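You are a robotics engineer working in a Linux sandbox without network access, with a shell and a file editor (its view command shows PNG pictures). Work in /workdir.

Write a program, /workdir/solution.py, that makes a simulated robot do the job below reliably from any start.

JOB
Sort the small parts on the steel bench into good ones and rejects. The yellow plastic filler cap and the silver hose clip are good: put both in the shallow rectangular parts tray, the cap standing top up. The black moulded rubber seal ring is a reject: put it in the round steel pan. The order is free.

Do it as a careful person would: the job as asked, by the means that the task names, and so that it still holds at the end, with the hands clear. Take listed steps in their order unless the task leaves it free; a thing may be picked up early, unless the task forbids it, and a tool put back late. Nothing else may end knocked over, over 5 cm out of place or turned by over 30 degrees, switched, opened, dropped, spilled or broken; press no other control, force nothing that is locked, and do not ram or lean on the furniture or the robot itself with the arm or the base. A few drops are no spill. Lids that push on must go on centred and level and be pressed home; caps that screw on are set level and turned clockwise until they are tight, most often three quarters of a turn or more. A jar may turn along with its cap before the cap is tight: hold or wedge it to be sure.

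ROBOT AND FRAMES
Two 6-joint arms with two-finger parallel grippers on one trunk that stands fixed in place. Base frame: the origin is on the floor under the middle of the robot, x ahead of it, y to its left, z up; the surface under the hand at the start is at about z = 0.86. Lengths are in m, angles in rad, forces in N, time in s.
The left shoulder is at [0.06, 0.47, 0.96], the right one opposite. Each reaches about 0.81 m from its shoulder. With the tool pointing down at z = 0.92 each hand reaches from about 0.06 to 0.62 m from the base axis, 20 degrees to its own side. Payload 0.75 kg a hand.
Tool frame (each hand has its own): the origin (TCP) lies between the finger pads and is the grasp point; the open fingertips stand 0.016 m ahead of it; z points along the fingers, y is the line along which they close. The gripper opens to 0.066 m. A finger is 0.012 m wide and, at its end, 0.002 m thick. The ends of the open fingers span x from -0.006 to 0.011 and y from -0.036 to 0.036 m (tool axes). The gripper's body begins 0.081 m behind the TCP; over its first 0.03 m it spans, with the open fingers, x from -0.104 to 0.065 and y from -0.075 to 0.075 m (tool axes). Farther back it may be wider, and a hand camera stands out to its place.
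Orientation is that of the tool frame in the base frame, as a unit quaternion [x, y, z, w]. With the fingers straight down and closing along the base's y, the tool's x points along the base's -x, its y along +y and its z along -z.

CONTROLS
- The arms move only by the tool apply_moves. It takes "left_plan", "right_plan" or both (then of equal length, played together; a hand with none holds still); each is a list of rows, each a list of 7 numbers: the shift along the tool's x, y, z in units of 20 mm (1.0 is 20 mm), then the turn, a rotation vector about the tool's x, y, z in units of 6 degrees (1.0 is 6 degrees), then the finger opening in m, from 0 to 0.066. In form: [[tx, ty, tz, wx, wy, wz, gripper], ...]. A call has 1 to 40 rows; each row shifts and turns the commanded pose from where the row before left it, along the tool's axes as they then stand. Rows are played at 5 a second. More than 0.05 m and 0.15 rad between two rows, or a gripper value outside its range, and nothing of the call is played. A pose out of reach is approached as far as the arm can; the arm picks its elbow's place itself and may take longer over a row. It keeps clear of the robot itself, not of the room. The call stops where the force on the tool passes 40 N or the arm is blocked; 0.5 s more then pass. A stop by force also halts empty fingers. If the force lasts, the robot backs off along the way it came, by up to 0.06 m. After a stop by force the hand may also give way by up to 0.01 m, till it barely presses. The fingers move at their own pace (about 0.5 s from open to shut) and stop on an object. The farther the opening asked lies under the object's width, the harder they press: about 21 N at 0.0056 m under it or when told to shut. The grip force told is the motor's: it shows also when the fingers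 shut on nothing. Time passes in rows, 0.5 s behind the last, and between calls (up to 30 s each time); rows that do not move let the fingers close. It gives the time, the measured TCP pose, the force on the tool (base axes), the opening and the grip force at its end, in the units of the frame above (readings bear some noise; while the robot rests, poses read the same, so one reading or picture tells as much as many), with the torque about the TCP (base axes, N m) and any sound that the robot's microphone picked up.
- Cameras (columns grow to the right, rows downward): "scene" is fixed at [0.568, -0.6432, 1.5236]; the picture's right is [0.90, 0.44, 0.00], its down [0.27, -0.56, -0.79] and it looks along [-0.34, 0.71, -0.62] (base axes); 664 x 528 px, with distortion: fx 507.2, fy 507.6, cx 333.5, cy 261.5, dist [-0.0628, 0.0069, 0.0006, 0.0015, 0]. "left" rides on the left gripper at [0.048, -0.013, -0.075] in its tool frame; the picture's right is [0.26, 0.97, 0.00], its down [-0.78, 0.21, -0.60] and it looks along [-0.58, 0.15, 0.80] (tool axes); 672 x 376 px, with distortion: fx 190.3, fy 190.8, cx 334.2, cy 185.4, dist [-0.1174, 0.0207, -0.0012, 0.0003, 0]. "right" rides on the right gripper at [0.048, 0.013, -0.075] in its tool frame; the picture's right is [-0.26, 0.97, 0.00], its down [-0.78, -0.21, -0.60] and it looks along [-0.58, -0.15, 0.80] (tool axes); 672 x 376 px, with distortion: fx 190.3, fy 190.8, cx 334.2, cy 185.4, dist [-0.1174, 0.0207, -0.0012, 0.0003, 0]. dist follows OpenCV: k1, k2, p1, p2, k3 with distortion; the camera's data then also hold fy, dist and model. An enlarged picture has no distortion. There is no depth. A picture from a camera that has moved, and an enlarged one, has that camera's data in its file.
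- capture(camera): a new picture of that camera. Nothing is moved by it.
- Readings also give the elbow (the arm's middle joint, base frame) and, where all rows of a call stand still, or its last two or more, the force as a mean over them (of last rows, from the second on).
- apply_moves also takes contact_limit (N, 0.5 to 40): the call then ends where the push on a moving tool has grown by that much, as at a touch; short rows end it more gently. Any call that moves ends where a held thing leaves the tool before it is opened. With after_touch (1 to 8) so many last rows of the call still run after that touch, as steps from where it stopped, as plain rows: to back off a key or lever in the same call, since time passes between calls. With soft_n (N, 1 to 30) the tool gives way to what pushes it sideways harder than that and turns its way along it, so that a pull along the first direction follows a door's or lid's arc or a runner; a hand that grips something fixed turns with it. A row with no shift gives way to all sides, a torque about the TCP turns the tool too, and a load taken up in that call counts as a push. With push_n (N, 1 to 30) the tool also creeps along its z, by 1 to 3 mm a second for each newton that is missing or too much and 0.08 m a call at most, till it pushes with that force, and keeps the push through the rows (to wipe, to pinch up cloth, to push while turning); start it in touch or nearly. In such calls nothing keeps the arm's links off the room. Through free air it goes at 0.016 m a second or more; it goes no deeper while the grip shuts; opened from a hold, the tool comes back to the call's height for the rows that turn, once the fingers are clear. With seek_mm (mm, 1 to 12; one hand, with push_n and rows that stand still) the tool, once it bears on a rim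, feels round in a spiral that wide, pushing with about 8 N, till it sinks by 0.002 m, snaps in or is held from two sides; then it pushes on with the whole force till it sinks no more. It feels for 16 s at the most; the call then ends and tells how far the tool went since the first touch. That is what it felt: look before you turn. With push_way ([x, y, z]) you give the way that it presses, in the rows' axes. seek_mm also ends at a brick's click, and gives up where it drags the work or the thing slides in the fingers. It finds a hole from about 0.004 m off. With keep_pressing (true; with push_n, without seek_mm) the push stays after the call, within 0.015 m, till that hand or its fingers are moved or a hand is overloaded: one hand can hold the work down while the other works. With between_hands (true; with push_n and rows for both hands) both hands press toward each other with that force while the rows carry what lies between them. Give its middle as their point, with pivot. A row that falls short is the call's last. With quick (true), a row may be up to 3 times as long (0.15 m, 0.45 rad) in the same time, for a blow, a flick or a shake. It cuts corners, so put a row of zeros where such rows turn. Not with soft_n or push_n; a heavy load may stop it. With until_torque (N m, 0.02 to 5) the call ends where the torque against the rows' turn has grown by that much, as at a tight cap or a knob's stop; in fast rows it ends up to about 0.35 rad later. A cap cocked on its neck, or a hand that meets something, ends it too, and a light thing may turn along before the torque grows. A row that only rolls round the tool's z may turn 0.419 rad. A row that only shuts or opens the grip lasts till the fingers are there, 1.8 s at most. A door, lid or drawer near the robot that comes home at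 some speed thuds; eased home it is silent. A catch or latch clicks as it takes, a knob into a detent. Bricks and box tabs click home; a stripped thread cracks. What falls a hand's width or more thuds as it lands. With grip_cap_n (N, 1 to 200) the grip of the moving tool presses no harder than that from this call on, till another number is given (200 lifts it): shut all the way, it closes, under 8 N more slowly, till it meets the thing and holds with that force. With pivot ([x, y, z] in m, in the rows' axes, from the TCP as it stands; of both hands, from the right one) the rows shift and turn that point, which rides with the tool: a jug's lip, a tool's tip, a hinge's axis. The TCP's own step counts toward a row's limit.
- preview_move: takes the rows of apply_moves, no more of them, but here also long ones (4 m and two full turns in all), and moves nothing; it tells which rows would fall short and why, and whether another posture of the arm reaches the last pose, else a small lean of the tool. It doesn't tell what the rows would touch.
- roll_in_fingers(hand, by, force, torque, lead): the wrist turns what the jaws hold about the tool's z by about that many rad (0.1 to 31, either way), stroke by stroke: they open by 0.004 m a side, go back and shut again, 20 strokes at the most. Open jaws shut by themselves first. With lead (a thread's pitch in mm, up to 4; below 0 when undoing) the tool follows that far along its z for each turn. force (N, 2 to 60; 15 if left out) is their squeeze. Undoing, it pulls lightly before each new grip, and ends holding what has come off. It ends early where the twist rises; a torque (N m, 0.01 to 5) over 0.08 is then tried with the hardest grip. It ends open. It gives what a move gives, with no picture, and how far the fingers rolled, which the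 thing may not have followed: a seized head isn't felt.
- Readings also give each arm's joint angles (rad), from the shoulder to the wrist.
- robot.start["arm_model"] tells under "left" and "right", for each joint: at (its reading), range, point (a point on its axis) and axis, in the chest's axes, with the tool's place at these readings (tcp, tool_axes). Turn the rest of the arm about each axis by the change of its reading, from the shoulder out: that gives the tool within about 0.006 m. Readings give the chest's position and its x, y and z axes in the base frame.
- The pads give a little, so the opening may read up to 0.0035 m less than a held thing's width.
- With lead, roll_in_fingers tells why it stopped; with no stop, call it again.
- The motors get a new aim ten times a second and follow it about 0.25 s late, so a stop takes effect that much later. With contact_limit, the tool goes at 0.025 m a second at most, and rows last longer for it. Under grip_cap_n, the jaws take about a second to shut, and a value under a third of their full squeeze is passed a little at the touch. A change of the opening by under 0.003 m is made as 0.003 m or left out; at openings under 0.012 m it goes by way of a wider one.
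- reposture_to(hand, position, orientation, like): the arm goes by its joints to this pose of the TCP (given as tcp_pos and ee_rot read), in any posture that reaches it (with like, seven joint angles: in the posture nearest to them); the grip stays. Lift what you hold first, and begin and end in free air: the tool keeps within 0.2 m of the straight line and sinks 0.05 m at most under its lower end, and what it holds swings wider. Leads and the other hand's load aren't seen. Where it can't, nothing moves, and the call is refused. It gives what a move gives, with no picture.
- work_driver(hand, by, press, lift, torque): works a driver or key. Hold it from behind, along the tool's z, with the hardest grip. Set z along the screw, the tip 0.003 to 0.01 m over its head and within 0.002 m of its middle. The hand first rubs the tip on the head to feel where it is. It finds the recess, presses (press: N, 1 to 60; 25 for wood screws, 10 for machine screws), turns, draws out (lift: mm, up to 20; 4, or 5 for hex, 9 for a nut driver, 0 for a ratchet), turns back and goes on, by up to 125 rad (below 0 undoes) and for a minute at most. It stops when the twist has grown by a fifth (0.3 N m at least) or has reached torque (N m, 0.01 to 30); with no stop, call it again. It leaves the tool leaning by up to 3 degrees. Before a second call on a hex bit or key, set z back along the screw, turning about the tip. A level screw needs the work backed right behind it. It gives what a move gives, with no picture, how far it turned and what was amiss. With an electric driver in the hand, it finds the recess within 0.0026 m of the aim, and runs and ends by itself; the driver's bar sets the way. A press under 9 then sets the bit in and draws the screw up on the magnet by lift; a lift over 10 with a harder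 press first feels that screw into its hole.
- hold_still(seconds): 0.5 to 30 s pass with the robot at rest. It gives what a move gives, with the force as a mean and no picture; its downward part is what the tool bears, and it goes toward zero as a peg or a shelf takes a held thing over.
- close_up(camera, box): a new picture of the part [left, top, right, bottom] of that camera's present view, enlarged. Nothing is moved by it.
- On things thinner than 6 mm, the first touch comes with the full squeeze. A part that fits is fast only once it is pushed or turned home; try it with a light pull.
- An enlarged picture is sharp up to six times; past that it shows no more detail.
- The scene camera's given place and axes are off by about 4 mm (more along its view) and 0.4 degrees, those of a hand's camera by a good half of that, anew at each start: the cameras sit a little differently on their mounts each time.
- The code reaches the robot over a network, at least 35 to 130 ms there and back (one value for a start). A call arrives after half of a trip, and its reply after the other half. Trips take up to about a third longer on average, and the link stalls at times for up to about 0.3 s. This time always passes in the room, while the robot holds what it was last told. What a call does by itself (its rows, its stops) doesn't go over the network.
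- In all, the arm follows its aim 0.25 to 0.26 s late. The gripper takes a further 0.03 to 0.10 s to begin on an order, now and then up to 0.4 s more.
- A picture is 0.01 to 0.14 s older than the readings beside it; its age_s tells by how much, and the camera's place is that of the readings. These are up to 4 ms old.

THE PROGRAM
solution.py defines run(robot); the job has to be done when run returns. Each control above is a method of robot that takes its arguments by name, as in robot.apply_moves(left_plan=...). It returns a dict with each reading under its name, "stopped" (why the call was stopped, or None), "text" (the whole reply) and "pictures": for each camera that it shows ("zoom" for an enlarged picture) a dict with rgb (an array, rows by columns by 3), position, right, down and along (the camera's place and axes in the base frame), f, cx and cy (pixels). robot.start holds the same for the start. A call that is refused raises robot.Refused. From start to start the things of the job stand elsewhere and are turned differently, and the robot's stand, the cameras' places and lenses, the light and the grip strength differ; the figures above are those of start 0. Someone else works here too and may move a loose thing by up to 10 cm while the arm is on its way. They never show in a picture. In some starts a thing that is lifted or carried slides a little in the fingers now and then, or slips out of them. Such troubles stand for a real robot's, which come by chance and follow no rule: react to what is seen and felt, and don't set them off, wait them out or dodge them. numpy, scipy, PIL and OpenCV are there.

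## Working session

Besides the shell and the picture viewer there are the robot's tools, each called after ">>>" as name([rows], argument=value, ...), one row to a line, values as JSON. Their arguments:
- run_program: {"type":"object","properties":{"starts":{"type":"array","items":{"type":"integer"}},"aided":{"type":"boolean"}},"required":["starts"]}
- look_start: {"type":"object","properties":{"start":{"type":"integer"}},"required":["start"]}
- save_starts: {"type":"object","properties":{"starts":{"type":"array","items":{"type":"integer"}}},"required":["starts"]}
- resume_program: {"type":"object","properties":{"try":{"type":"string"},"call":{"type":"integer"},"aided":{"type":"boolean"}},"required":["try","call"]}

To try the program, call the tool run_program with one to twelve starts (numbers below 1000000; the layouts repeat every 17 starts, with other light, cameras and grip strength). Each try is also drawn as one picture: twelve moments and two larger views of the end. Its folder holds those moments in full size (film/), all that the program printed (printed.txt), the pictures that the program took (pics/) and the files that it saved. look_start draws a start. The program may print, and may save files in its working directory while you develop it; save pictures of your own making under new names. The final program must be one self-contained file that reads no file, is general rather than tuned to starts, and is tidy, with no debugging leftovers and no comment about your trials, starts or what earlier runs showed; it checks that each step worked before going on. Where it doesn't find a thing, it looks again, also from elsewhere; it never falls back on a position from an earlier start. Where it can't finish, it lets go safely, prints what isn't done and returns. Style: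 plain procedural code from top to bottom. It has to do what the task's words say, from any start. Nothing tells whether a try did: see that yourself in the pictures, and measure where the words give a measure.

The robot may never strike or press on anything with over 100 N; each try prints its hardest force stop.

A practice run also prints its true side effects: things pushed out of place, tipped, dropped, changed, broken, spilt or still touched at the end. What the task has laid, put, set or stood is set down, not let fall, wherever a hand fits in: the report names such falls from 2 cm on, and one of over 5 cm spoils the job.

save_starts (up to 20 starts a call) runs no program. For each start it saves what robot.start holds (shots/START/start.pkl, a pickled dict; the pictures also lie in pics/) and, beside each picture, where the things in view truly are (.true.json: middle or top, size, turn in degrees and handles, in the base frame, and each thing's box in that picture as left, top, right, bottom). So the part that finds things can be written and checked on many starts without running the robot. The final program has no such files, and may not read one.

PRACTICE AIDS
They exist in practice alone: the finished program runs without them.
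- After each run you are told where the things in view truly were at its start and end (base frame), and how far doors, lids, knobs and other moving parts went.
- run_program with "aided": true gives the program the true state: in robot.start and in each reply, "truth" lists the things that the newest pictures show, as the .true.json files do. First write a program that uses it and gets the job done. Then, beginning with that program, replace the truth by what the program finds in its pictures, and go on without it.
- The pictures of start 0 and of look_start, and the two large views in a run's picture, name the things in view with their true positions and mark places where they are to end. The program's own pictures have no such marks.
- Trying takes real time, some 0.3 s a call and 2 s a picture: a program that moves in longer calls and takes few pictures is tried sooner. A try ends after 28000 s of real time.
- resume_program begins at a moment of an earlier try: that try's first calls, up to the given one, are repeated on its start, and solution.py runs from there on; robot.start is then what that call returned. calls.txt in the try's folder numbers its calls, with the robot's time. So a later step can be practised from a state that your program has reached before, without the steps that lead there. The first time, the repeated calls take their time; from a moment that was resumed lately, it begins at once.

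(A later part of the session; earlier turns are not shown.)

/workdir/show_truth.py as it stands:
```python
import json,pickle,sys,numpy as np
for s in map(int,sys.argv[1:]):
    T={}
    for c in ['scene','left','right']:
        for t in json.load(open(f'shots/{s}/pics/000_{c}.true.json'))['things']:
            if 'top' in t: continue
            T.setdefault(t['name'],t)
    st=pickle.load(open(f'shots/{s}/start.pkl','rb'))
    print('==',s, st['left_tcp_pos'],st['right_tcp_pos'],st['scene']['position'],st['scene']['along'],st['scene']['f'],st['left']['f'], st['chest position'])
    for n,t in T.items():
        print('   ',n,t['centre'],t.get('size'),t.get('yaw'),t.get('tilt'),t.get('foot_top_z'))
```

View /tmp/m0.png

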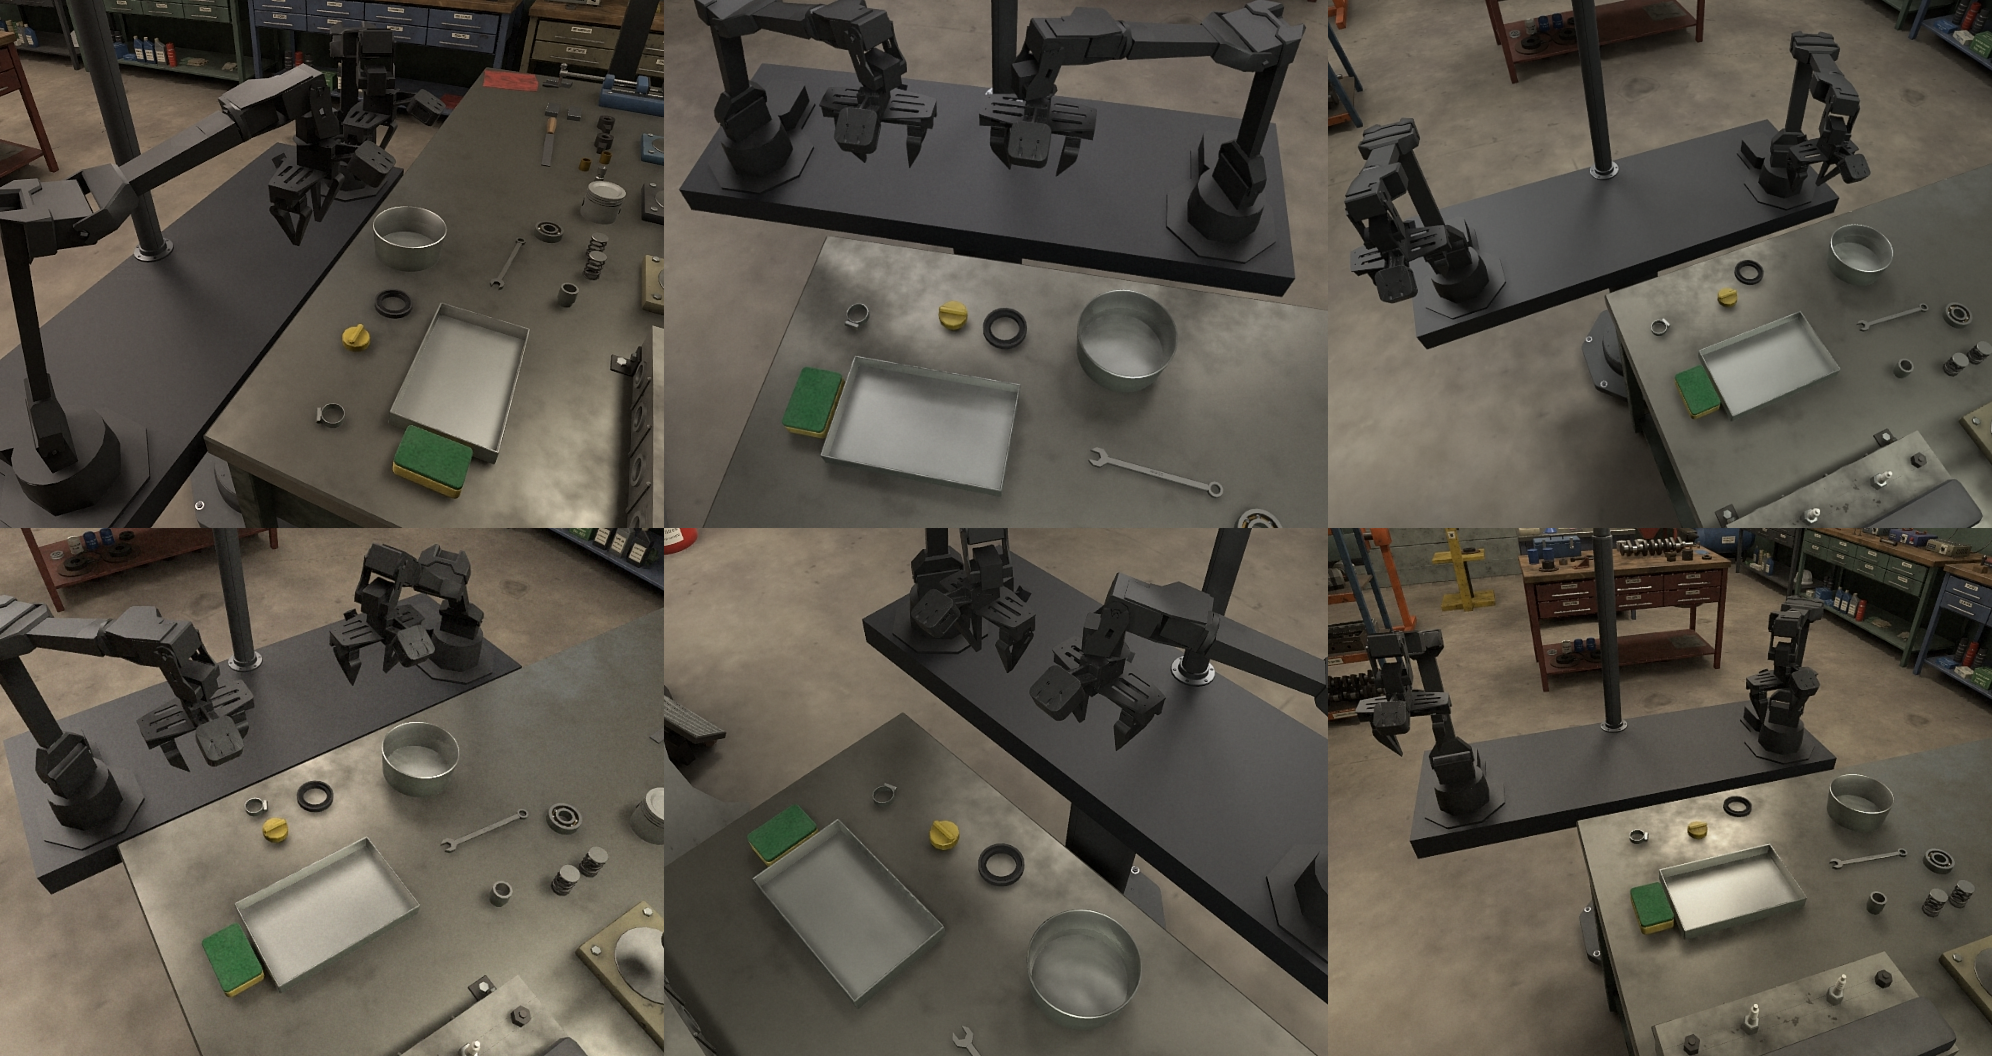

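View /tmp/m1.png

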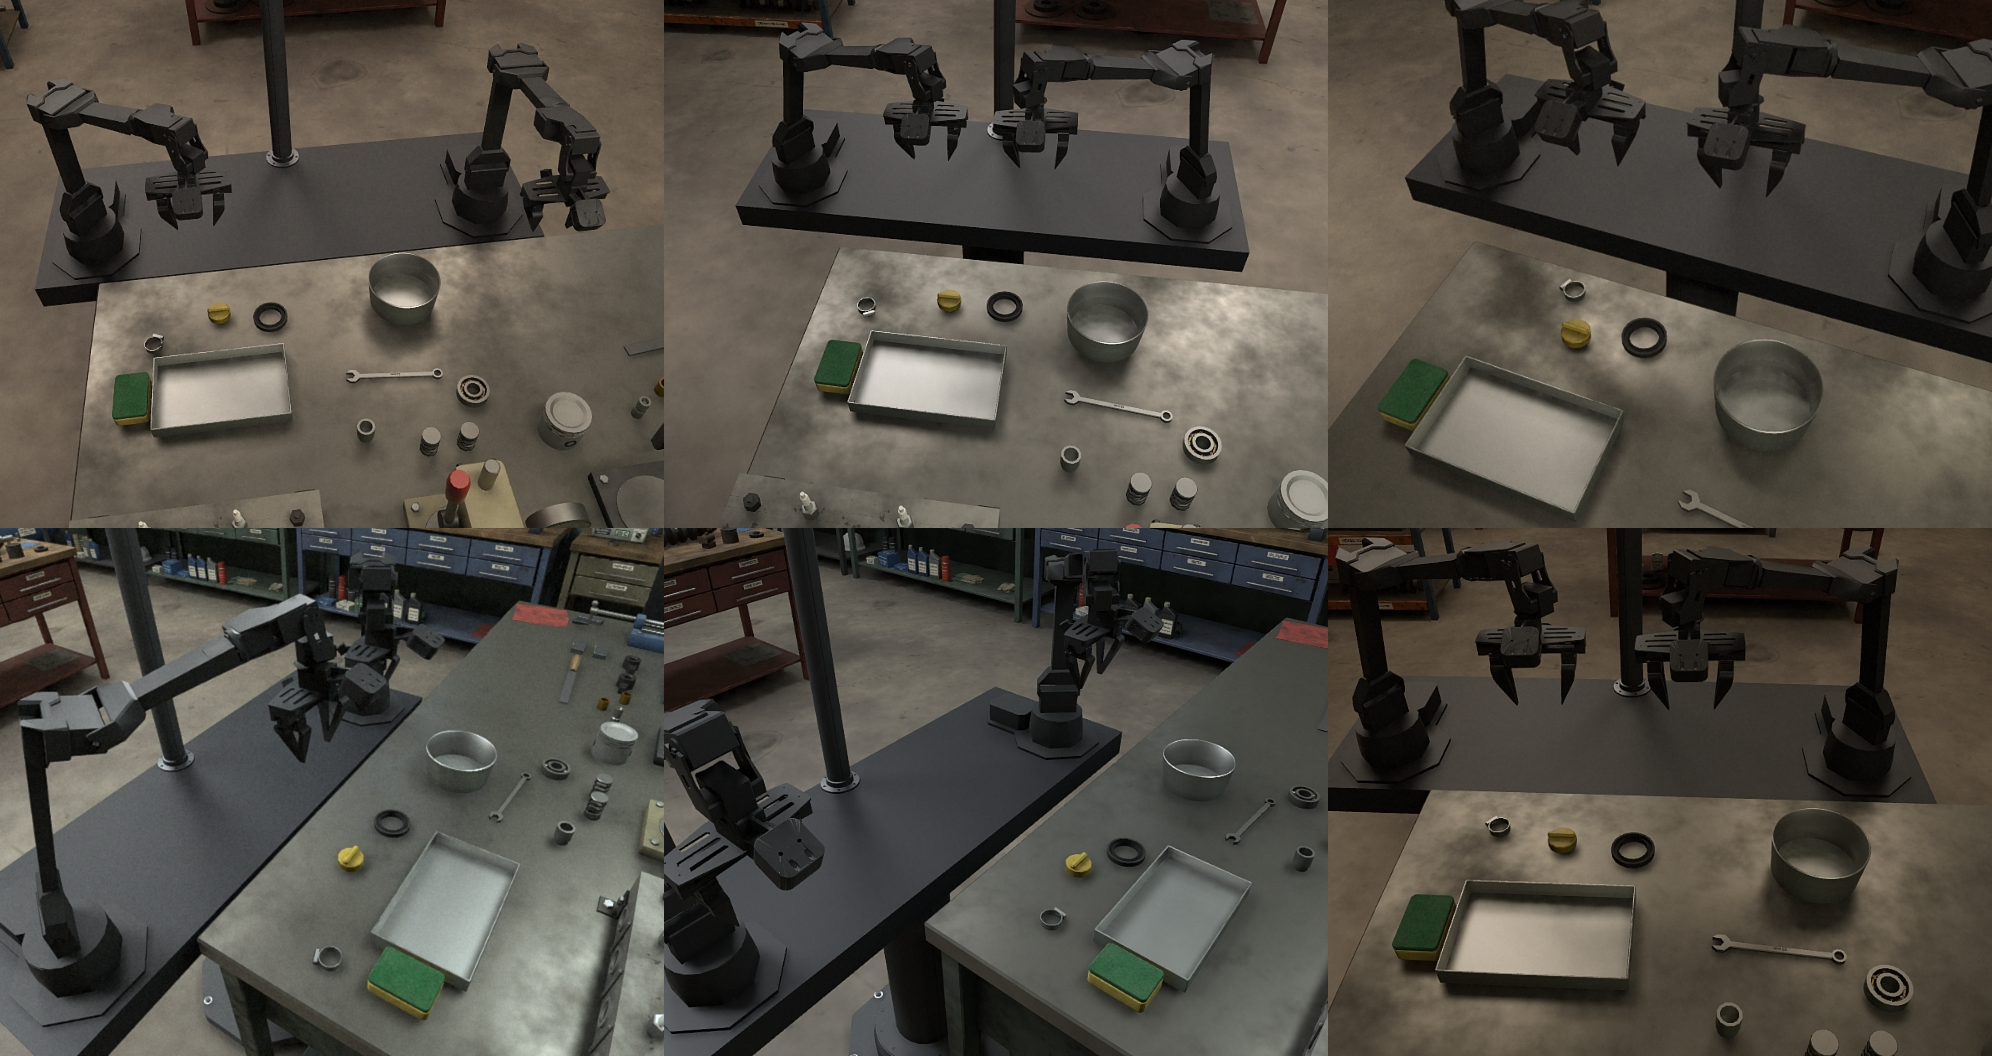

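View /tmp/m2.png

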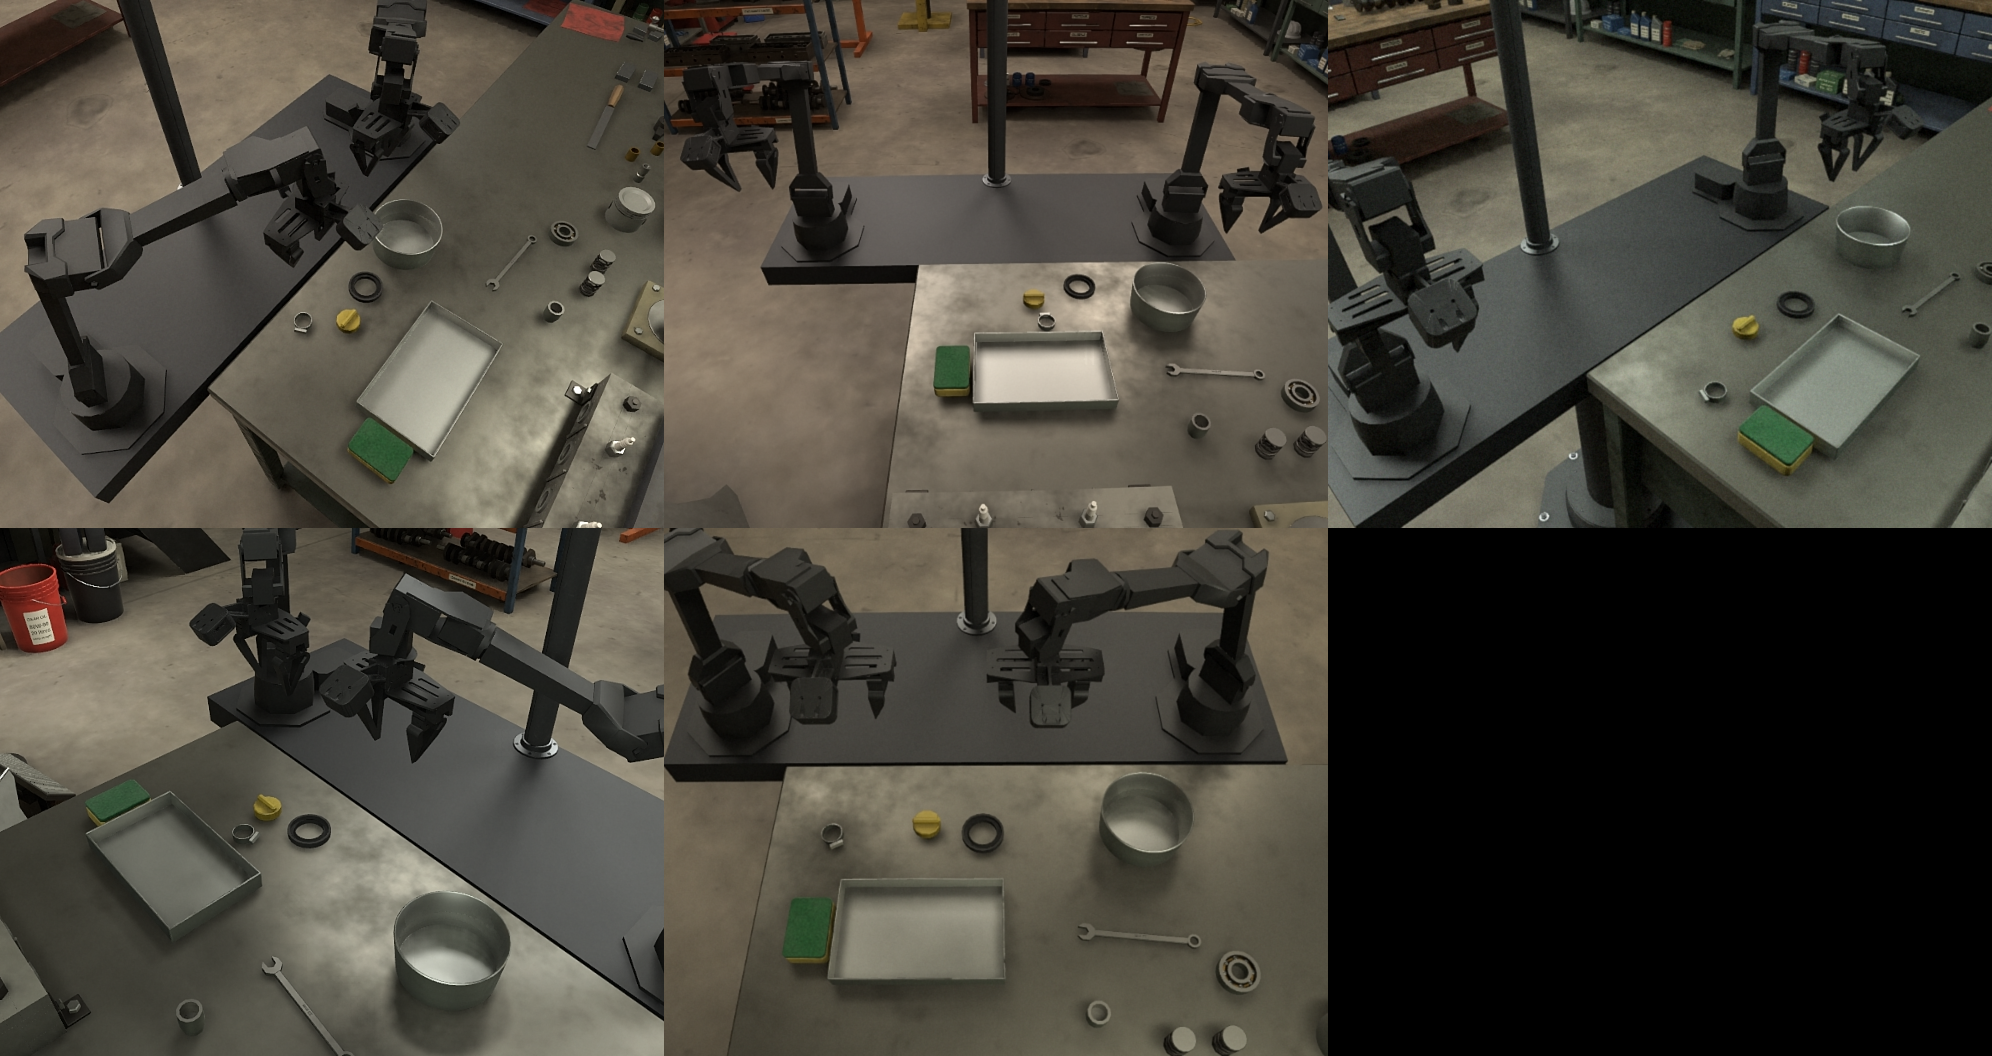

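```bash
cd /workdir; sed -i "s/st\['scene'\]/st['pictures']['scene']/g; s/st\['left'\]/st['pictures']['left']/g" show_truth.py; python3 show_truth.py $(seq 0 16) | grep -v drawer
```

```text
== 0 [0.2766, 0.0874, 1.1114] [0.2674, -0.1127, 1.1121] [ 0.568  -0.6432  1.5236] [-0.3438  0.7062 -0.619 ] 507.2 190.3 [-0.0001, 0.0001, 0.9599]
    oil filler cap [0.33, -0.08, 0.873] [0.046, 0.046, 0.026] -90.0 0 [0.86, 0.886]
    36 mm hose clip [0.357, -0.238, 0.866] [0.043, 0.033, 0.012] -155.0 0 [0.86, 0.872]
    72 mm oil seal [0.356, 0.036, 0.865] [0.067, 0.067, 0.01] -140.0 0 [0.86, 0.87]
    drip pan [0.323, 0.208, 0.893] [0.152, 0.148, 0.065] -180.0 0 [0.86, 0.925]
    parts tray [0.52, -0.08, 0.875] [0.26, 0.16, 0.03] -90.0 0 [0.86, 0.89]
    sponge [0.52, -0.25, 0.876] None None None None
    combination spanner [0.53, 0.259, 0.864] [0.191, 0.026, 0.007] -96.0 0 [0.86, 0.867]
== 1 [0.2593, 0.1311, 1.1117] [0.2741, -0.0936, 1.1105] [0.8692 0.1851 1.7324] [-0.5689 -0.1026 -0.8159] 606.7 190.3 [0.0001, 0.0001, 0.9602]
    oil filler cap [0.38, 0.02, 0.873] [0.046, 0.046, 0.026] -90.0 0 [0.86, 0.886]
    36 mm hose clip [0.412, -0.137, 0.866] [0.043, 0.033, 0.012] -10.0 0 [0.86, 0.872]
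    72 mm oil seal [0.387, 0.108, 0.865] [0.067, 0.067, 0.01] 177.0 0 [0.86, 0.87]
    drip pan [0.393, 0.297, 0.893] [0.152, 0.148, 0.065] -74.0 0 [0.86, 0.925]
    sponge [0.57, -0.15, 0.876] None None None None
    parts tray [0.57, 0.02, 0.875] [0.26, 0.16, 0.03] -90.0 0 [0.86, 0.89]
== 2 [0.3262, 0.3235, 1.1128] [0.3001, -0.4706, 1.1583] [ 0.9116 -0.262   1.8268] [-0.5722  0.2392 -0.7845] 476.8 190.3 [-0.0001, -0.0001, 0.9598]
    oil filler cap [0.38, 0.12, 0.873] [0.046, 0.046, 0.026] -90.0 0 [0.86, 0.886]
    36 mm hose clip [0.392, -0.059, 0.866] [0.043, 0.033, 0.012] 108.0 0 [0.86, 0.872]
    72 mm oil seal [0.332, 0.206, 0.865] [0.067, 0.067, 0.01] -142.0 0 [0.86, 0.87]
    drip pan [0.409, 0.472, 0.893] [0.152, 0.148, 0.065] -69.0 0 [0.86, 0.925]
    combination spanner [0.58, 0.459, 0.864] [0.191, 0.026, 0.007] -96.0 0 [0.86, 0.867]
    parts tray [0.57, 0.12, 0.875] [0.26, 0.16, 0.03] -90.0 0 [0.86, 0.89]
== 3 [0.2887, 0.0347, 1.1097] [0.3279, -0.2599, 1.112] [ 0.8628 -0.3641  1.6627] [-0.5451  0.3205 -0.7746] 521.2 190.3 [0.0, 0.0, 0.9601]
    oil filler cap [0.33, -0.18, 0.873] [0.046, 0.046, 0.026] -90.0 0 [0.86, 0.886]
    36 mm hose clip [0.262, -0.186, 0.866] [0.043, 0.033, 0.012] 66.0 0 [0.86, 0.872]
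    72 mm oil seal [0.296, -0.076, 0.865] [0.067, 0.067, 0.01] -162.0 0 [0.86, 0.87]
    drip pan [0.342, 0.138, 0.893] [0.152, 0.148, 0.065] -162.0 0 [0.86, 0.925]
    sponge [0.52, -0.35, 0.876] None None None None
    parts tray [0.52, -0.18, 0.875] [0.26, 0.16, 0.03] -90.0 0 [0.86, 0.89]
    combination spanner [0.53, 0.159, 0.864] [0.191, 0.026, 0.007] -96.0 0 [0.86, 0.867]
    wrench socket [0.65, 0.08, 0.879] [0.033, 0.028, 0.038] -90.0 0 [0.86, 0.898]
== 4 [0.2654, 0.1176, 1.1114] [0.2745, -0.0947, 1.1106] [0.7713 0.4572 1.7481] [-0.4227 -0.4344 -0.7953] 664.1 190.3 [0.0001, 0.0, 0.9599]
    oil filler cap [0.43, -0.03, 0.873] [0.046, 0.046, 0.026] -90.0 0 [0.86, 0.886]
    36 mm hose clip [0.448, -0.162, 0.866] [0.043, 0.033, 0.012] -158.0 0 [0.86, 0.872]
    72 mm oil seal [0.401, 0.071, 0.865] [0.067, 0.067, 0.01] -150.0 0 [0.86, 0.87]
    drip pan [0.45, 0.279, 0.893] [0.152, 0.148, 0.065] 89.0 0 [0.86, 0.925]
    parts tray [0.62, -0.03, 0.875] [0.26, 0.16, 0.03] -90.0 0 [0.86, 0.89]
    sponge [0.62, -0.2, 0.876] None None None None
== 5 [0.3206, 0.2697, 1.1127] [0.3005, -0.4698, 1.1584] [ 1.1204 -0.2541  1.6223] [-0.75    0.231  -0.6198] 465.3 190.3 [-0.0, -0.0001, 0.96]
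    oil filler cap [0.38, 0.07, 0.873] [0.046, 0.046, 0.026] -90.0 0 [0.86, 0.886]
    36 mm hose clip [0.36, -0.068, 0.866] [0.043, 0.033, 0.012] 71.0 0 [0.86, 0.872]
    72 mm oil seal [0.326, 0.199, 0.865] [0.067, 0.067, 0.01] 97.0 0 [0.86, 0.87]
    drip pan [0.433, 0.476, 0.893] [0.152, 0.148, 0.065] 111.0 0 [0.86, 0.925]
    combination spanner [0.58, 0.409, 0.864] [0.191, 0.026, 0.007] -96.0 0 [0.86, 0.867]
    parts tray [0.57, 0.07, 0.875] [0.26, 0.16, 0.03] -90.0 0 [0.86, 0.89]
    wrench socket [0.7, 0.33, 0.879] [0.033, 0.028, 0.038] -90.0 0 [0.86, 0.898]
== 6 [0.3966, 0.4709, 1.1086] [0.2956, -0.1952, 1.1123] [ 1.2193 -0.0552  1.9872] [-0.6602  0.0927 -0.7454] 664.1 190.3 [-0.0001, 0.0, 0.9599]
    oil filler cap [0.33, -0.18, 0.873] [0.046, 0.046, 0.026] -90.0 0 [0.86, 0.886]
    36 mm hose clip [0.389, -0.314, 0.866] [0.043, 0.033, 0.012] 156.0 0 [0.86, 0.872]
    72 mm oil seal [0.353, -0.073, 0.865] [0.067, 0.067, 0.01] 61.0 0 [0.86, 0.87]
    drip pan [0.34, 0.214, 0.893] [0.152, 0.148, 0.065] -58.0 0 [0.86, 0.925]
    parts tray [0.52, -0.18, 0.875] [0.26, 0.16, 0.03] -90.0 0 [0.86, 0.89]
    62 mm ball bearing [0.59, 0.3, 0.869] [0.057, 0.057, 0.018] -90.0 0 [0.86, 0.878]
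    sponge [0.52, -0.35, 0.876] None None None None
    piston [0.69, 0.44, 0.894] [0.082, 0.082, 0.069] -90.0 0 [0.86, 0.929]
    valve tappet [0.68, 0.6, 0.884] [0.021, 0.021, 0.048] -90.0 0 [0.86, 0.908]
    plain rocker bush [0.64, 0.67, 0.874] [0.026, 0.026, 0.028] -90.0 0 [0.86, 0.888]
    valve spring retainer [0.69, 0.26, 0.899] None None None None
    combination spanner [0.53, 0.159, 0.864] [0.191, 0.026, 0.007] -96.0 0 [0.86, 0.867]
    valve spring [0.69, 0.26, 0.874] [0.034, 0.034, 0.028] -90.0 0 [0.86, 0.888]
== 7 [0.2655, 0.1174, 1.1116] [0.2766, -0.0878, 1.1111] [1.2802 0.1768 1.8896] [-0.6902 -0.0924 -0.7177] 664.1 190.3 [-0.0, -0.0001, 0.96]
    oil filler cap [0.43, -0.03, 0.873] [0.046, 0.046, 0.026] -90.0 0 [0.86, 0.886]
    36 mm hose clip [0.469, -0.19, 0.866] [0.043, 0.033, 0.012] 28.0 0 [0.86, 0.872]
    72 mm oil seal [0.428, 0.082, 0.865] [0.067, 0.067, 0.01] -127.0 0 [0.86, 0.87]
    drip pan [0.464, 0.28, 0.893] [0.152, 0.148, 0.065] -90.0 0 [0.86, 0.925]
    parts tray [0.62, -0.03, 0.875] [0.26, 0.16, 0.03] -90.0 0 [0.86, 0.89]
    sponge [0.62, -0.2, 0.876] None None None None
== 8 [0.2612, 0.1262, 1.112] [0.2752, -0.0928, 1.1108] [0.9621 0.2695 1.7196] [-0.632  -0.2416 -0.7364] 664.1 190.3 [0.0, -0.0002, 0.9599]
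    oil filler cap [0.43, -0.08, 0.873] [0.046, 0.046, 0.026] -90.0 0 [0.86, 0.886]
    36 mm hose clip [0.349, -0.125, 0.866] [0.043, 0.033, 0.012] -110.0 0 [0.86, 0.872]
    72 mm oil seal [0.397, 0.023, 0.865] [0.067, 0.067, 0.01] 97.0 0 [0.86, 0.87]
    drip pan [0.449, 0.231, 0.893] [0.152, 0.148, 0.065] 37.0 0 [0.86, 0.925]
    parts tray [0.62, -0.08, 0.875] [0.26, 0.16, 0.03] -90.0 0 [0.86, 0.89]
    sponge [0.62, -0.25, 0.876] None None None None
== 9 [0.2756, 0.0905, 1.1112] [0.2706, -0.1039, 1.1113] [ 0.6221 -0.6086  1.5309] [-0.4063  0.6583 -0.6337] 487.7 190.3 [0.0001, 0.0, 0.96]
    oil filler cap [0.33, -0.08, 0.873] [0.046, 0.046, 0.026] -90.0 0 [0.86, 0.886]
    36 mm hose clip [0.4, -0.271, 0.866] [0.043, 0.033, 0.012] -158.0 0 [0.86, 0.872]
    72 mm oil seal [0.35, 0.049, 0.865] [0.067, 0.067, 0.01] 36.0 0 [0.86, 0.87]
    drip pan [0.4, 0.277, 0.893] [0.152, 0.148, 0.065] -7.0 0 [0.86, 0.925]
    parts tray [0.52, -0.08, 0.875] [0.26, 0.16, 0.03] -90.0 0 [0.86, 0.89]
    sponge [0.52, -0.25, 0.876] None None None None
    combination spanner [0.53, 0.259, 0.864] [0.191, 0.026, 0.007] -96.0 0 [0.86, 0.867]
== 10 [0.2772, 0.2215, 1.1597] [0.3003, -0.4704, 1.1583] [ 0.7751 -0.6654  1.6205] [-0.5044  0.6359 -0.5841] 614.6 190.3 [0.0002, 0.0001, 0.96]
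    oil filler cap [0.38, 0.07, 0.873] [0.046, 0.046, 0.026] -90.0 0 [0.86, 0.886]
    36 mm hose clip [0.416, -0.062, 0.866] [0.043, 0.033, 0.012] 83.0 0 [0.86, 0.872]
    72 mm oil seal [0.428, 0.161, 0.865] [0.067, 0.067, 0.01] 168.0 0 [0.86, 0.87]
    drip pan [0.429, 0.465, 0.893] [0.152, 0.148, 0.065] -33.0 0 [0.86, 0.925]
    parts tray [0.57, 0.07, 0.875] [0.26, 0.16, 0.03] -90.0 0 [0.86, 0.89]
== 11 [0.266, 0.1171, 1.1107] [0.2668, -0.1135, 1.1113] [1.0354 0.1011 1.6038] [-0.7533 -0.0219 -0.6574] 616.4 190.3 [0.0001, -0.0002, 0.9601]
    oil filler cap [0.33, -0.08, 0.873] [0.046, 0.046, 0.026] -90.0 0 [0.86, 0.886]
    36 mm hose clip [0.299, -0.197, 0.866] [0.043, 0.033, 0.012] -131.0 0 [0.86, 0.872]
    72 mm oil seal [0.344, 0.039, 0.865] [0.067, 0.067, 0.01] -39.0 0 [0.86, 0.87]
    drip pan [0.371, 0.334, 0.893] [0.152, 0.148, 0.065] 107.0 0 [0.86, 0.925]
    parts tray [0.52, -0.08, 0.875] [0.26, 0.16, 0.03] -90.0 0 [0.86, 0.89]
    sponge [0.52, -0.25, 0.876] None None None None
    combination spanner [0.53, 0.259, 0.864] [0.191, 0.026, 0.007] -96.0 0 [0.86, 0.867]
    wrench socket [0.65, 0.18, 0.879] [0.033, 0.028, 0.038] -90.0 0 [0.86, 0.898]
== 12 [0.2761, 0.0917, 1.1396] [0.2658, -0.1159, 1.111] [ 0.5747 -0.4588  1.7218] [-0.3486  0.4619 -0.8155] 479.0 190.3 [-0.0001, 0.0001, 0.9602]
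    oil filler cap [0.33, -0.08, 0.873] [0.046, 0.046, 0.026] -90.0 0 [0.86, 0.886]
    36 mm hose clip [0.26, -0.138, 0.866] [0.043, 0.033, 0.012] -65.0 0 [0.86, 0.872]
    72 mm oil seal [0.31, 0.009, 0.865] [0.067, 0.067, 0.01] -124.0 0 [0.86, 0.87]
    drip pan [0.311, 0.156, 0.893] [0.152, 0.148, 0.065] -87.0 0 [0.86, 0.925]
    parts tray [0.52, -0.08, 0.875] [0.26, 0.16, 0.03] -90.0 0 [0.86, 0.89]
    sponge [0.52, -0.25, 0.876] None None None None
    combination spanner [0.53, 0.259, 0.864] [0.191, 0.026, 0.007] -96.0 0 [0.86, 0.867]
== 13 [0.3879, 0.4416, 1.1126] [0.3004, -0.4701, 1.1586] [ 1.0443 -0.0263  1.6303] [-0.7431  0.0198 -0.6689] 473.4 190.3 [-0.0002, -0.0001, 0.9599]
    oil filler cap [0.33, 0.07, 0.873] [0.046, 0.046, 0.026] -90.0 0 [0.86, 0.886]
    36 mm hose clip [0.391, 0.092, 0.866] [0.043, 0.033, 0.012] -176.0 0 [0.86, 0.872]
    72 mm oil seal [0.29, 0.178, 0.865] [0.067, 0.067, 0.01] 139.0 0 [0.86, 0.87]
    drip pan [0.354, 0.353, 0.893] [0.152, 0.148, 0.065] 95.0 0 [0.86, 0.925]
    combination spanner [0.53, 0.409, 0.864] [0.191, 0.026, 0.007] -96.0 0 [0.86, 0.867]
    62 mm ball bearing [0.59, 0.55, 0.869] [0.057, 0.057, 0.018] -90.0 0 [0.86, 0.878]
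    valve spring retainer [0.69, 0.44, 0.899] None None None None
    wrench socket [0.65, 0.33, 0.879] [0.033, 0.028, 0.038] -90.0 0 [0.86, 0.898]
    valve spring [0.69, 0.44, 0.874] [0.034, 0.034, 0.028] -90.0 0 [0.86, 0.888]
    piston [0.69, 0.69, 0.894] [0.082, 0.082, 0.069] -90.0 0 [0.86, 0.929]
== 14 [0.3558, 0.3029, 1.1125] [0.3003, -0.4697, 1.1584] [ 0.8147 -0.6228  1.613 ] [-0.5726  0.579  -0.5805] 613.8 190.3 [-0.0, -0.0001, 0.96]
    oil filler cap [0.33, 0.07, 0.873] [0.046, 0.046, 0.026] -90.0 0 [0.86, 0.886]
    36 mm hose clip [0.388, -0.087, 0.866] [0.043, 0.033, 0.012] -111.0 0 [0.86, 0.872]
    72 mm oil seal [0.355, 0.193, 0.865] [0.067, 0.067, 0.01] 81.0 0 [0.86, 0.87]
    drip pan [0.359, 0.459, 0.893] [0.152, 0.148, 0.065] 155.0 0 [0.86, 0.925]
    combination spanner [0.53, 0.409, 0.864] [0.191, 0.026, 0.007] -96.0 0 [0.86, 0.867]
    parts tray [0.52, 0.07, 0.875] [0.26, 0.16, 0.03] -90.0 0 [0.86, 0.89]
    wrench socket [0.65, 0.33, 0.879] [0.033, 0.028, 0.038] -90.0 0 [0.86, 0.898]
    62 mm ball bearing [0.59, 0.55, 0.869] [0.057, 0.057, 0.018] -90.0 0 [0.86, 0.878]
    valve spring retainer [0.69, 0.44, 0.899] None None None None
    valve spring [0.69, 0.44, 0.874] [0.034, 0.034, 0.028] -90.0 0 [0.86, 0.888]
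== 15 [0.2846, 0.0591, 1.1105] [0.3034, -0.1835, 1.1123] [0.8108 0.5291 1.6171] [-0.5215 -0.5664 -0.6382] 664.1 190.3 [-0.0001, 0.0001, 0.9601]
    oil filler cap [0.33, -0.18, 0.873] [0.046, 0.046, 0.026] -90.0 0 [0.86, 0.886]
    36 mm hose clip [0.395, -0.154, 0.866] [0.043, 0.033, 0.012] 111.0 0 [0.86, 0.872]
    72 mm oil seal [0.311, -0.092, 0.865] [0.067, 0.067, 0.01] -48.0 0 [0.86, 0.87]
    drip pan [0.342, 0.232, 0.893] [0.152, 0.148, 0.065] -165.0 0 [0.86, 0.925]
    parts tray [0.52, -0.18, 0.875] [0.26, 0.16, 0.03] -90.0 0 [0.86, 0.89]
    combination spanner [0.53, 0.159, 0.864] [0.191, 0.026, 0.007] -96.0 0 [0.86, 0.867]
    sponge [0.52, -0.35, 0.876] None None None None
    wrench socket [0.65, 0.08, 0.879] [0.033, 0.028, 0.038] -90.0 0 [0.86, 0.898]
== 16 [0.2753, 0.0925, 1.1104] [0.3118, -0.169, 1.1422] [0.8314 0.0298 1.7675] [-0.5336  0.0049 -0.8457] 605.1 190.3 [-0.0001, -0.0001, 0.96]
    oil filler cap [0.33, -0.08, 0.873] [0.046, 0.046, 0.026] -90.0 0 [0.86, 0.886]
    36 mm hose clip [0.352, -0.238, 0.866] [0.043, 0.033, 0.012] 27.0 0 [0.86, 0.872]
    72 mm oil seal [0.346, 0.016, 0.865] [0.067, 0.067, 0.01] -27.0 0 [0.86, 0.87]
    drip pan [0.339, 0.286, 0.893] [0.152, 0.148, 0.065] -35.0 0 [0.86, 0.925]
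    sponge [0.52, -0.25, 0.876] None None None None
    parts tray [0.52, -0.08, 0.875] [0.26, 0.16, 0.03] -90.0 0 [0.86, 0.89]
    combination spanner [0.53, 0.259, 0.864] [0.191, 0.026, 0.007] -96.0 0 [0.86, 0.867]
```

```bash
cd /workdir; cat > lib0.py <<'E'
import pickle
import numpy as np
from scipy.spatial.transform import Rotation as Rot
np.set_printoptions(precision=4, suppress=True, linewidth=200)
SH={'left':np.array([0.06,0.47,0.96]),'right':np.array([0.06,-0.47,0.96])}
def pose(r,h): return np.array(r[h+'_tcp_pos']), Rot.from_quat(r[h+'_ee_rot']).as_matrix()
def orient(yaw,lean):
    return (Rot.from_euler('z',yaw)*Rot.from_euler('y',-lean)).as_matrix()@np.diag([-1.,1,-1])
def rows_between(p0,R0,p1,R1,gap,step=0.03,turn=0.12):
    rv=Rot.from_matrix(R0.T@R1).as_rotvec()
    n=int(max(1,np.ceil(np.linalg.norm(p1-p0)/step),np.ceil(np.linalg.norm(rv)/turn)))
    rows=[];R=R0
    for i in range(n):
        t=R.T@(p1-p0)/n
        rows.append([*map(float,t/0.02),*map(float,rv/n/np.radians(6)),gap])
        R=R@Rot.from_rotvec(rv/n).as_matrix()
    return rows
def rep(tag,r,h,p=None,R=None):
    q,Q=pose(r,h)
    s=f"{tag} t={r['t']} pos={q} F={r[h+'_wrist_force']} gap={r[h+'_finger_gap']} gf={r[h+'_gripper_force']} stop={r['stopped']}"
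    if p is not None: s+=f" dpos={np.round((q-p)*1000,1)} drot={np.round(np.degrees(Rot.from_matrix(Q@R.T).as_rotvec()),1)}"
    print(s, list(r.get('pictures',{})))
E
cat lib0.py > solution.py; cat >> solution.py <<'E'
def run(robot):
    r=robot.start
    print(r.keys()); print(type(r['truth']), str(r['truth'])[:300])
    log=[]
    h='right'
    p,R=pose(r,h)
    z=robot.close_up(camera='scene',box=[305,280,425,440]); log.append(z)
    print(z['text']); print({k:(v if k!='rgb' else v.shape) for k,v in z['pictures']['zoom'].items()})
    cap=np.array([0.33,-0.08,0.873])
    yaw=np.arctan2(*(cap-SH[h])[1::-1])
    for k,(dz,lean) in enumerate([(0.2,0),(0.12,0),(0.06,0),(0.06,0),(0.12,0.45),(0.06,0.45)]):
        p1=cap+[0,0,dz];R1=orient(yaw,lean)
        r=robot.apply_moves(right_plan=rows_between(p,R,p1,R1,0.066)); log.append(r)
        p,R=p1,R1
        rep(k,r,h,p,R)
        if k==0: print(r['text'])
        if not r.get('pictures'):
            c=robot.capture(camera=h); log.append(c)
    r=robot.hold_still(seconds=1); rep('hold',r,h,p,R)
    z=robot.close_up(camera='right',box=[234,100,434,300]); log.append(z)
    print({k:(v if k!='rgb' else v.shape) for k,v in z['pictures']['zoom'].items()})
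    pickle.dump(log,open('log.pkl','wb'))
E
```

```text
(no output)
```

>>> run_program(starts=[0], aided=true)

```text
start 0: the program ran to its end; ended at 10 s after 15 calls; force stops 0; side effects: none; picture: runs/002_start0/film.png
truly, at the start (base frame, m): oil filler cap middle [0.33, -0.08, 0.873], turned -90.0 degrees; parts tray top [0.52, -0.08, 0.863], turned -90.0 degrees; 36 mm hose clip middle [0.357, -0.238, 0.866], turned -155.0 degrees; 72 mm oil seal middle [0.356, 0.036, 0.865], turned -140.0 degrees; drip pan middle [0.323, 0.208, 0.893], turned -180.0 degrees; parts tray middle [0.52, -0.08, 0.875], turned -90.0 degrees; sponge middle [0.52, -0.25, 0.876]; combination spanner middle [0.53, 0.259, 0.864], turned -96.0 degrees; fitting bench bushes drawer middle [0.342, 0.01, 0.721], slid to 0.0 (shut 0.0, open 0.288)
truly, at the end (base frame, m): oil filler cap middle [0.33, -0.08, 0.873], turned -90.0 degrees; parts tray top [0.52, -0.08, 0.863], turned -90.0 degrees; 36 mm hose clip middle [0.357, -0.238, 0.866], turned -155.0 degrees; 72 mm oil seal middle [0.356, 0.036, 0.865], turned -140.0 degrees; drip pan middle [0.323, 0.208, 0.893], turned -180.0 degrees; parts tray middle [0.52, -0.08, 0.875], turned -90.0 degrees; fitting bench bushes drawer middle [0.342, 0.01, 0.721], slid to 0.0 (shut 0.0, open 0.288); sponge middle [0.52, -0.25, 0.876]; combination spanner middle [0.53, 0.259, 0.864], turned -96.0 degrees; wrench socket middle [0.65, 0.18, 0.879], turned -90.0 degrees
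truly, parts that move: fitting bench bushes drawer slides from 0 (shut) to 288 (open) mm: 0 at the start, 0 to 0 on the way, 0 at the end
6, 0.046, 0.026], 'yaw': -90.0, 'tilt': 0, 'foot_top_z': [0.86, 0.886]}, {'name': 'parts tray', 'top': [0.52, -0.08, 0.863], 'size': [0.24, 0.14], 'yaw': -90.0}, {'name': '36 mm hose clip', 'centre': [0.357, -0.238, 0.866], 'si
3.24 times; it has an f, cx and cy of its own
{'position': array([ 0.568 , -0.6432,  1.5236]), 'right': array([0.8991, 0.4378, 0.    ]), 'down': array([ 0.271 , -0.5565, -0.7854]), 'along': array([-0.3438,  0.7062, -0.619 ]), 'f': 1645.6, 'cx': 229.0, 'cy': -60.2, 'age_s': 0.122, 'rgb': (524, 664, 3)}
0 t=2.5 pos=[ 0.3283 -0.0805  1.0767] F=[-13.3, -17.6, -9.9] gap=0.066 gf=0.2 stop=None dpos=[-1.7 -0.5  3.7] drot=[ 0.1 -0.2 -0.2] []
t: 2.5
left_tcp_pos: [0.2763, 0.0879, 1.1115]
left_ee_rot: [0.001, 1.0, 0.006, -0.003]
left_wrist_force: [0.2, -1.6, 1.0]
left_ft_torque: [0.33, 0.12, 0.06]
left_finger_gap: 0.066
left_gripper_force: 0.0
left_joint angles: [1.056, 0.335, 0.0, 0.939, 0.0, 1.881, 1.052]
left_elbow: [0.1361, 0.3351, 1.2241]
right_tcp_pos: [0.3283, -0.0805, 1.0767]
right_ee_rot: [-0.463, 0.887, 0.0, 0.002]
right_wrist_force: [-13.3, -17.6, -9.9]
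right_ft_torque: [-0.07, 0.04, -0.02]
right_finger_gap: 0.066
right_gripper_force: 0.2
right_joint angles: [0.969, 0.435, 0.0, 0.902, -0.002, 1.801, 0.005]
right_elbow: [0.162, -0.3209, 1.207]
right joints allow a turn about the tool's z of: [2.967, -2.967]
chest position: [-0.0001, 0.0001, 0.9599]
chest axes: [[1.0, 0.0, 0.0], [0.0, 1.0, 0.0], [0.0, 0.0, 1.0]]
1 t=3.8 pos=[ 0.3301 -0.0786  0.9844] F=[11.6, 16.3, 3.8] gap=0.066 gf=0.0 stop=None dpos=[ 0.1  1.4 -8.6] drot=[-1.1  0.6 -0.3] []
2 t=4.9 pos=[ 0.3303 -0.0786  0.9404] F=[0.7, 2.0, 5.6] gap=0.066 gf=0.1 stop=None dpos=[0.3 1.4 7.4] drot=[ 0.5 -0.5 -0.3] []
3 t=5.8 pos=[ 0.3302 -0.0788  0.9385] F=[2.3, 2.4, 5.8] gap=0.066 gf=0.1 stop=None dpos=[0.2 1.2 5.5] drot=[ 0.5 -0.4 -0.3] []
4 t=7.3 pos=[ 0.3291 -0.0792  0.9829] F=[9.3, 14.1, 2.0] gap=0.066 gf=0.0 stop=None dpos=[ -0.9   0.8 -10.1] drot=[-1.2  0.9 -0.1] []
5 t=8.4 pos=[ 0.3297 -0.0789  0.9415] F=[0.5, 1.8, 5.5] gap=0.066 gf=0.0 stop=None dpos=[-0.3  1.1  8.5] drot=[ 0.6 -0.5 -0.2] []
hold t=10.1 pos=[ 0.3299 -0.079   0.9396] F=[-0.6, 1.0, 6.0] gap=0.066 gf=0.1 stop=None dpos=[-0.1  1.   6.6] drot=[ 0.6 -0.4 -0.2] []
{'position': array([ 0.2756, -0.1343,  0.9852]), 'right': array([-0.6619,  0.741 ,  0.1134]), 'down': array([0.412 , 0.2332, 0.8809]), 'along': array([ 0.6263,  0.6297, -0.4596]), 'f': 335.3, 'cx': 336.5, 'cy': 158.7, 'age_s': 0.042, 'rgb': (378, 672, 3)}
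```

```bash
cd /workdir; ls runs/002_start0 runs/002_start0/pics; cat runs/002_start0/calls.txt; cat > mont.py <<'E'
import sys
from PIL import Image
out,cols,*fs=sys.argv[1:]
cols=int(cols)
ims=[Image.open(f).convert('RGB') for f in fs]
w=max(i.width for i in ims);h=max(i.height for i in ims)
m=Image.new('RGB',(w*cols,h*((len(ims)+cols-1)//cols)))
for k,i in enumerate(ims): m.paste(i,(w*(k%cols),h*(k//cols)))
m.save(out)
E
python3 mont.py /tmp/a.png 2 $(ls runs/002_start0/pics/*.png | grep -v 000_ | sed -n '3,4p;7,8p')
```

```text
runs/002_start0:
calls.txt
film
film.png
log.pkl
pics
printed.txt
solution.py

runs/002_start0/pics:
000_left.json
000_left.png
000_right.json
000_right.png
000_scene.json
000_scene.png
001_zoom.json
001_zoom.png
003_right.json
003_right.png
005_right.json
005_right.png
007_right.json
007_right.png
010_right.json
010_right.png
012_right.json
012_right.png
014_right.json
014_right.png
016_zoom.json
016_zoom.png
1 0.1 s close_up
2 2.5 s apply_moves
3 2.6 s capture
4 3.8 s apply_moves
5 3.9 s capture
6 4.9 s apply_moves
7 5.0 s capture
8 5.8 s apply_moves
9 5.9 s capture
10 7.3 s apply_moves
11 7.4 s capture
12 8.4 s apply_moves
13 8.4 s capture
14 10.1 s hold_still
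15 10.2 s close_up
```

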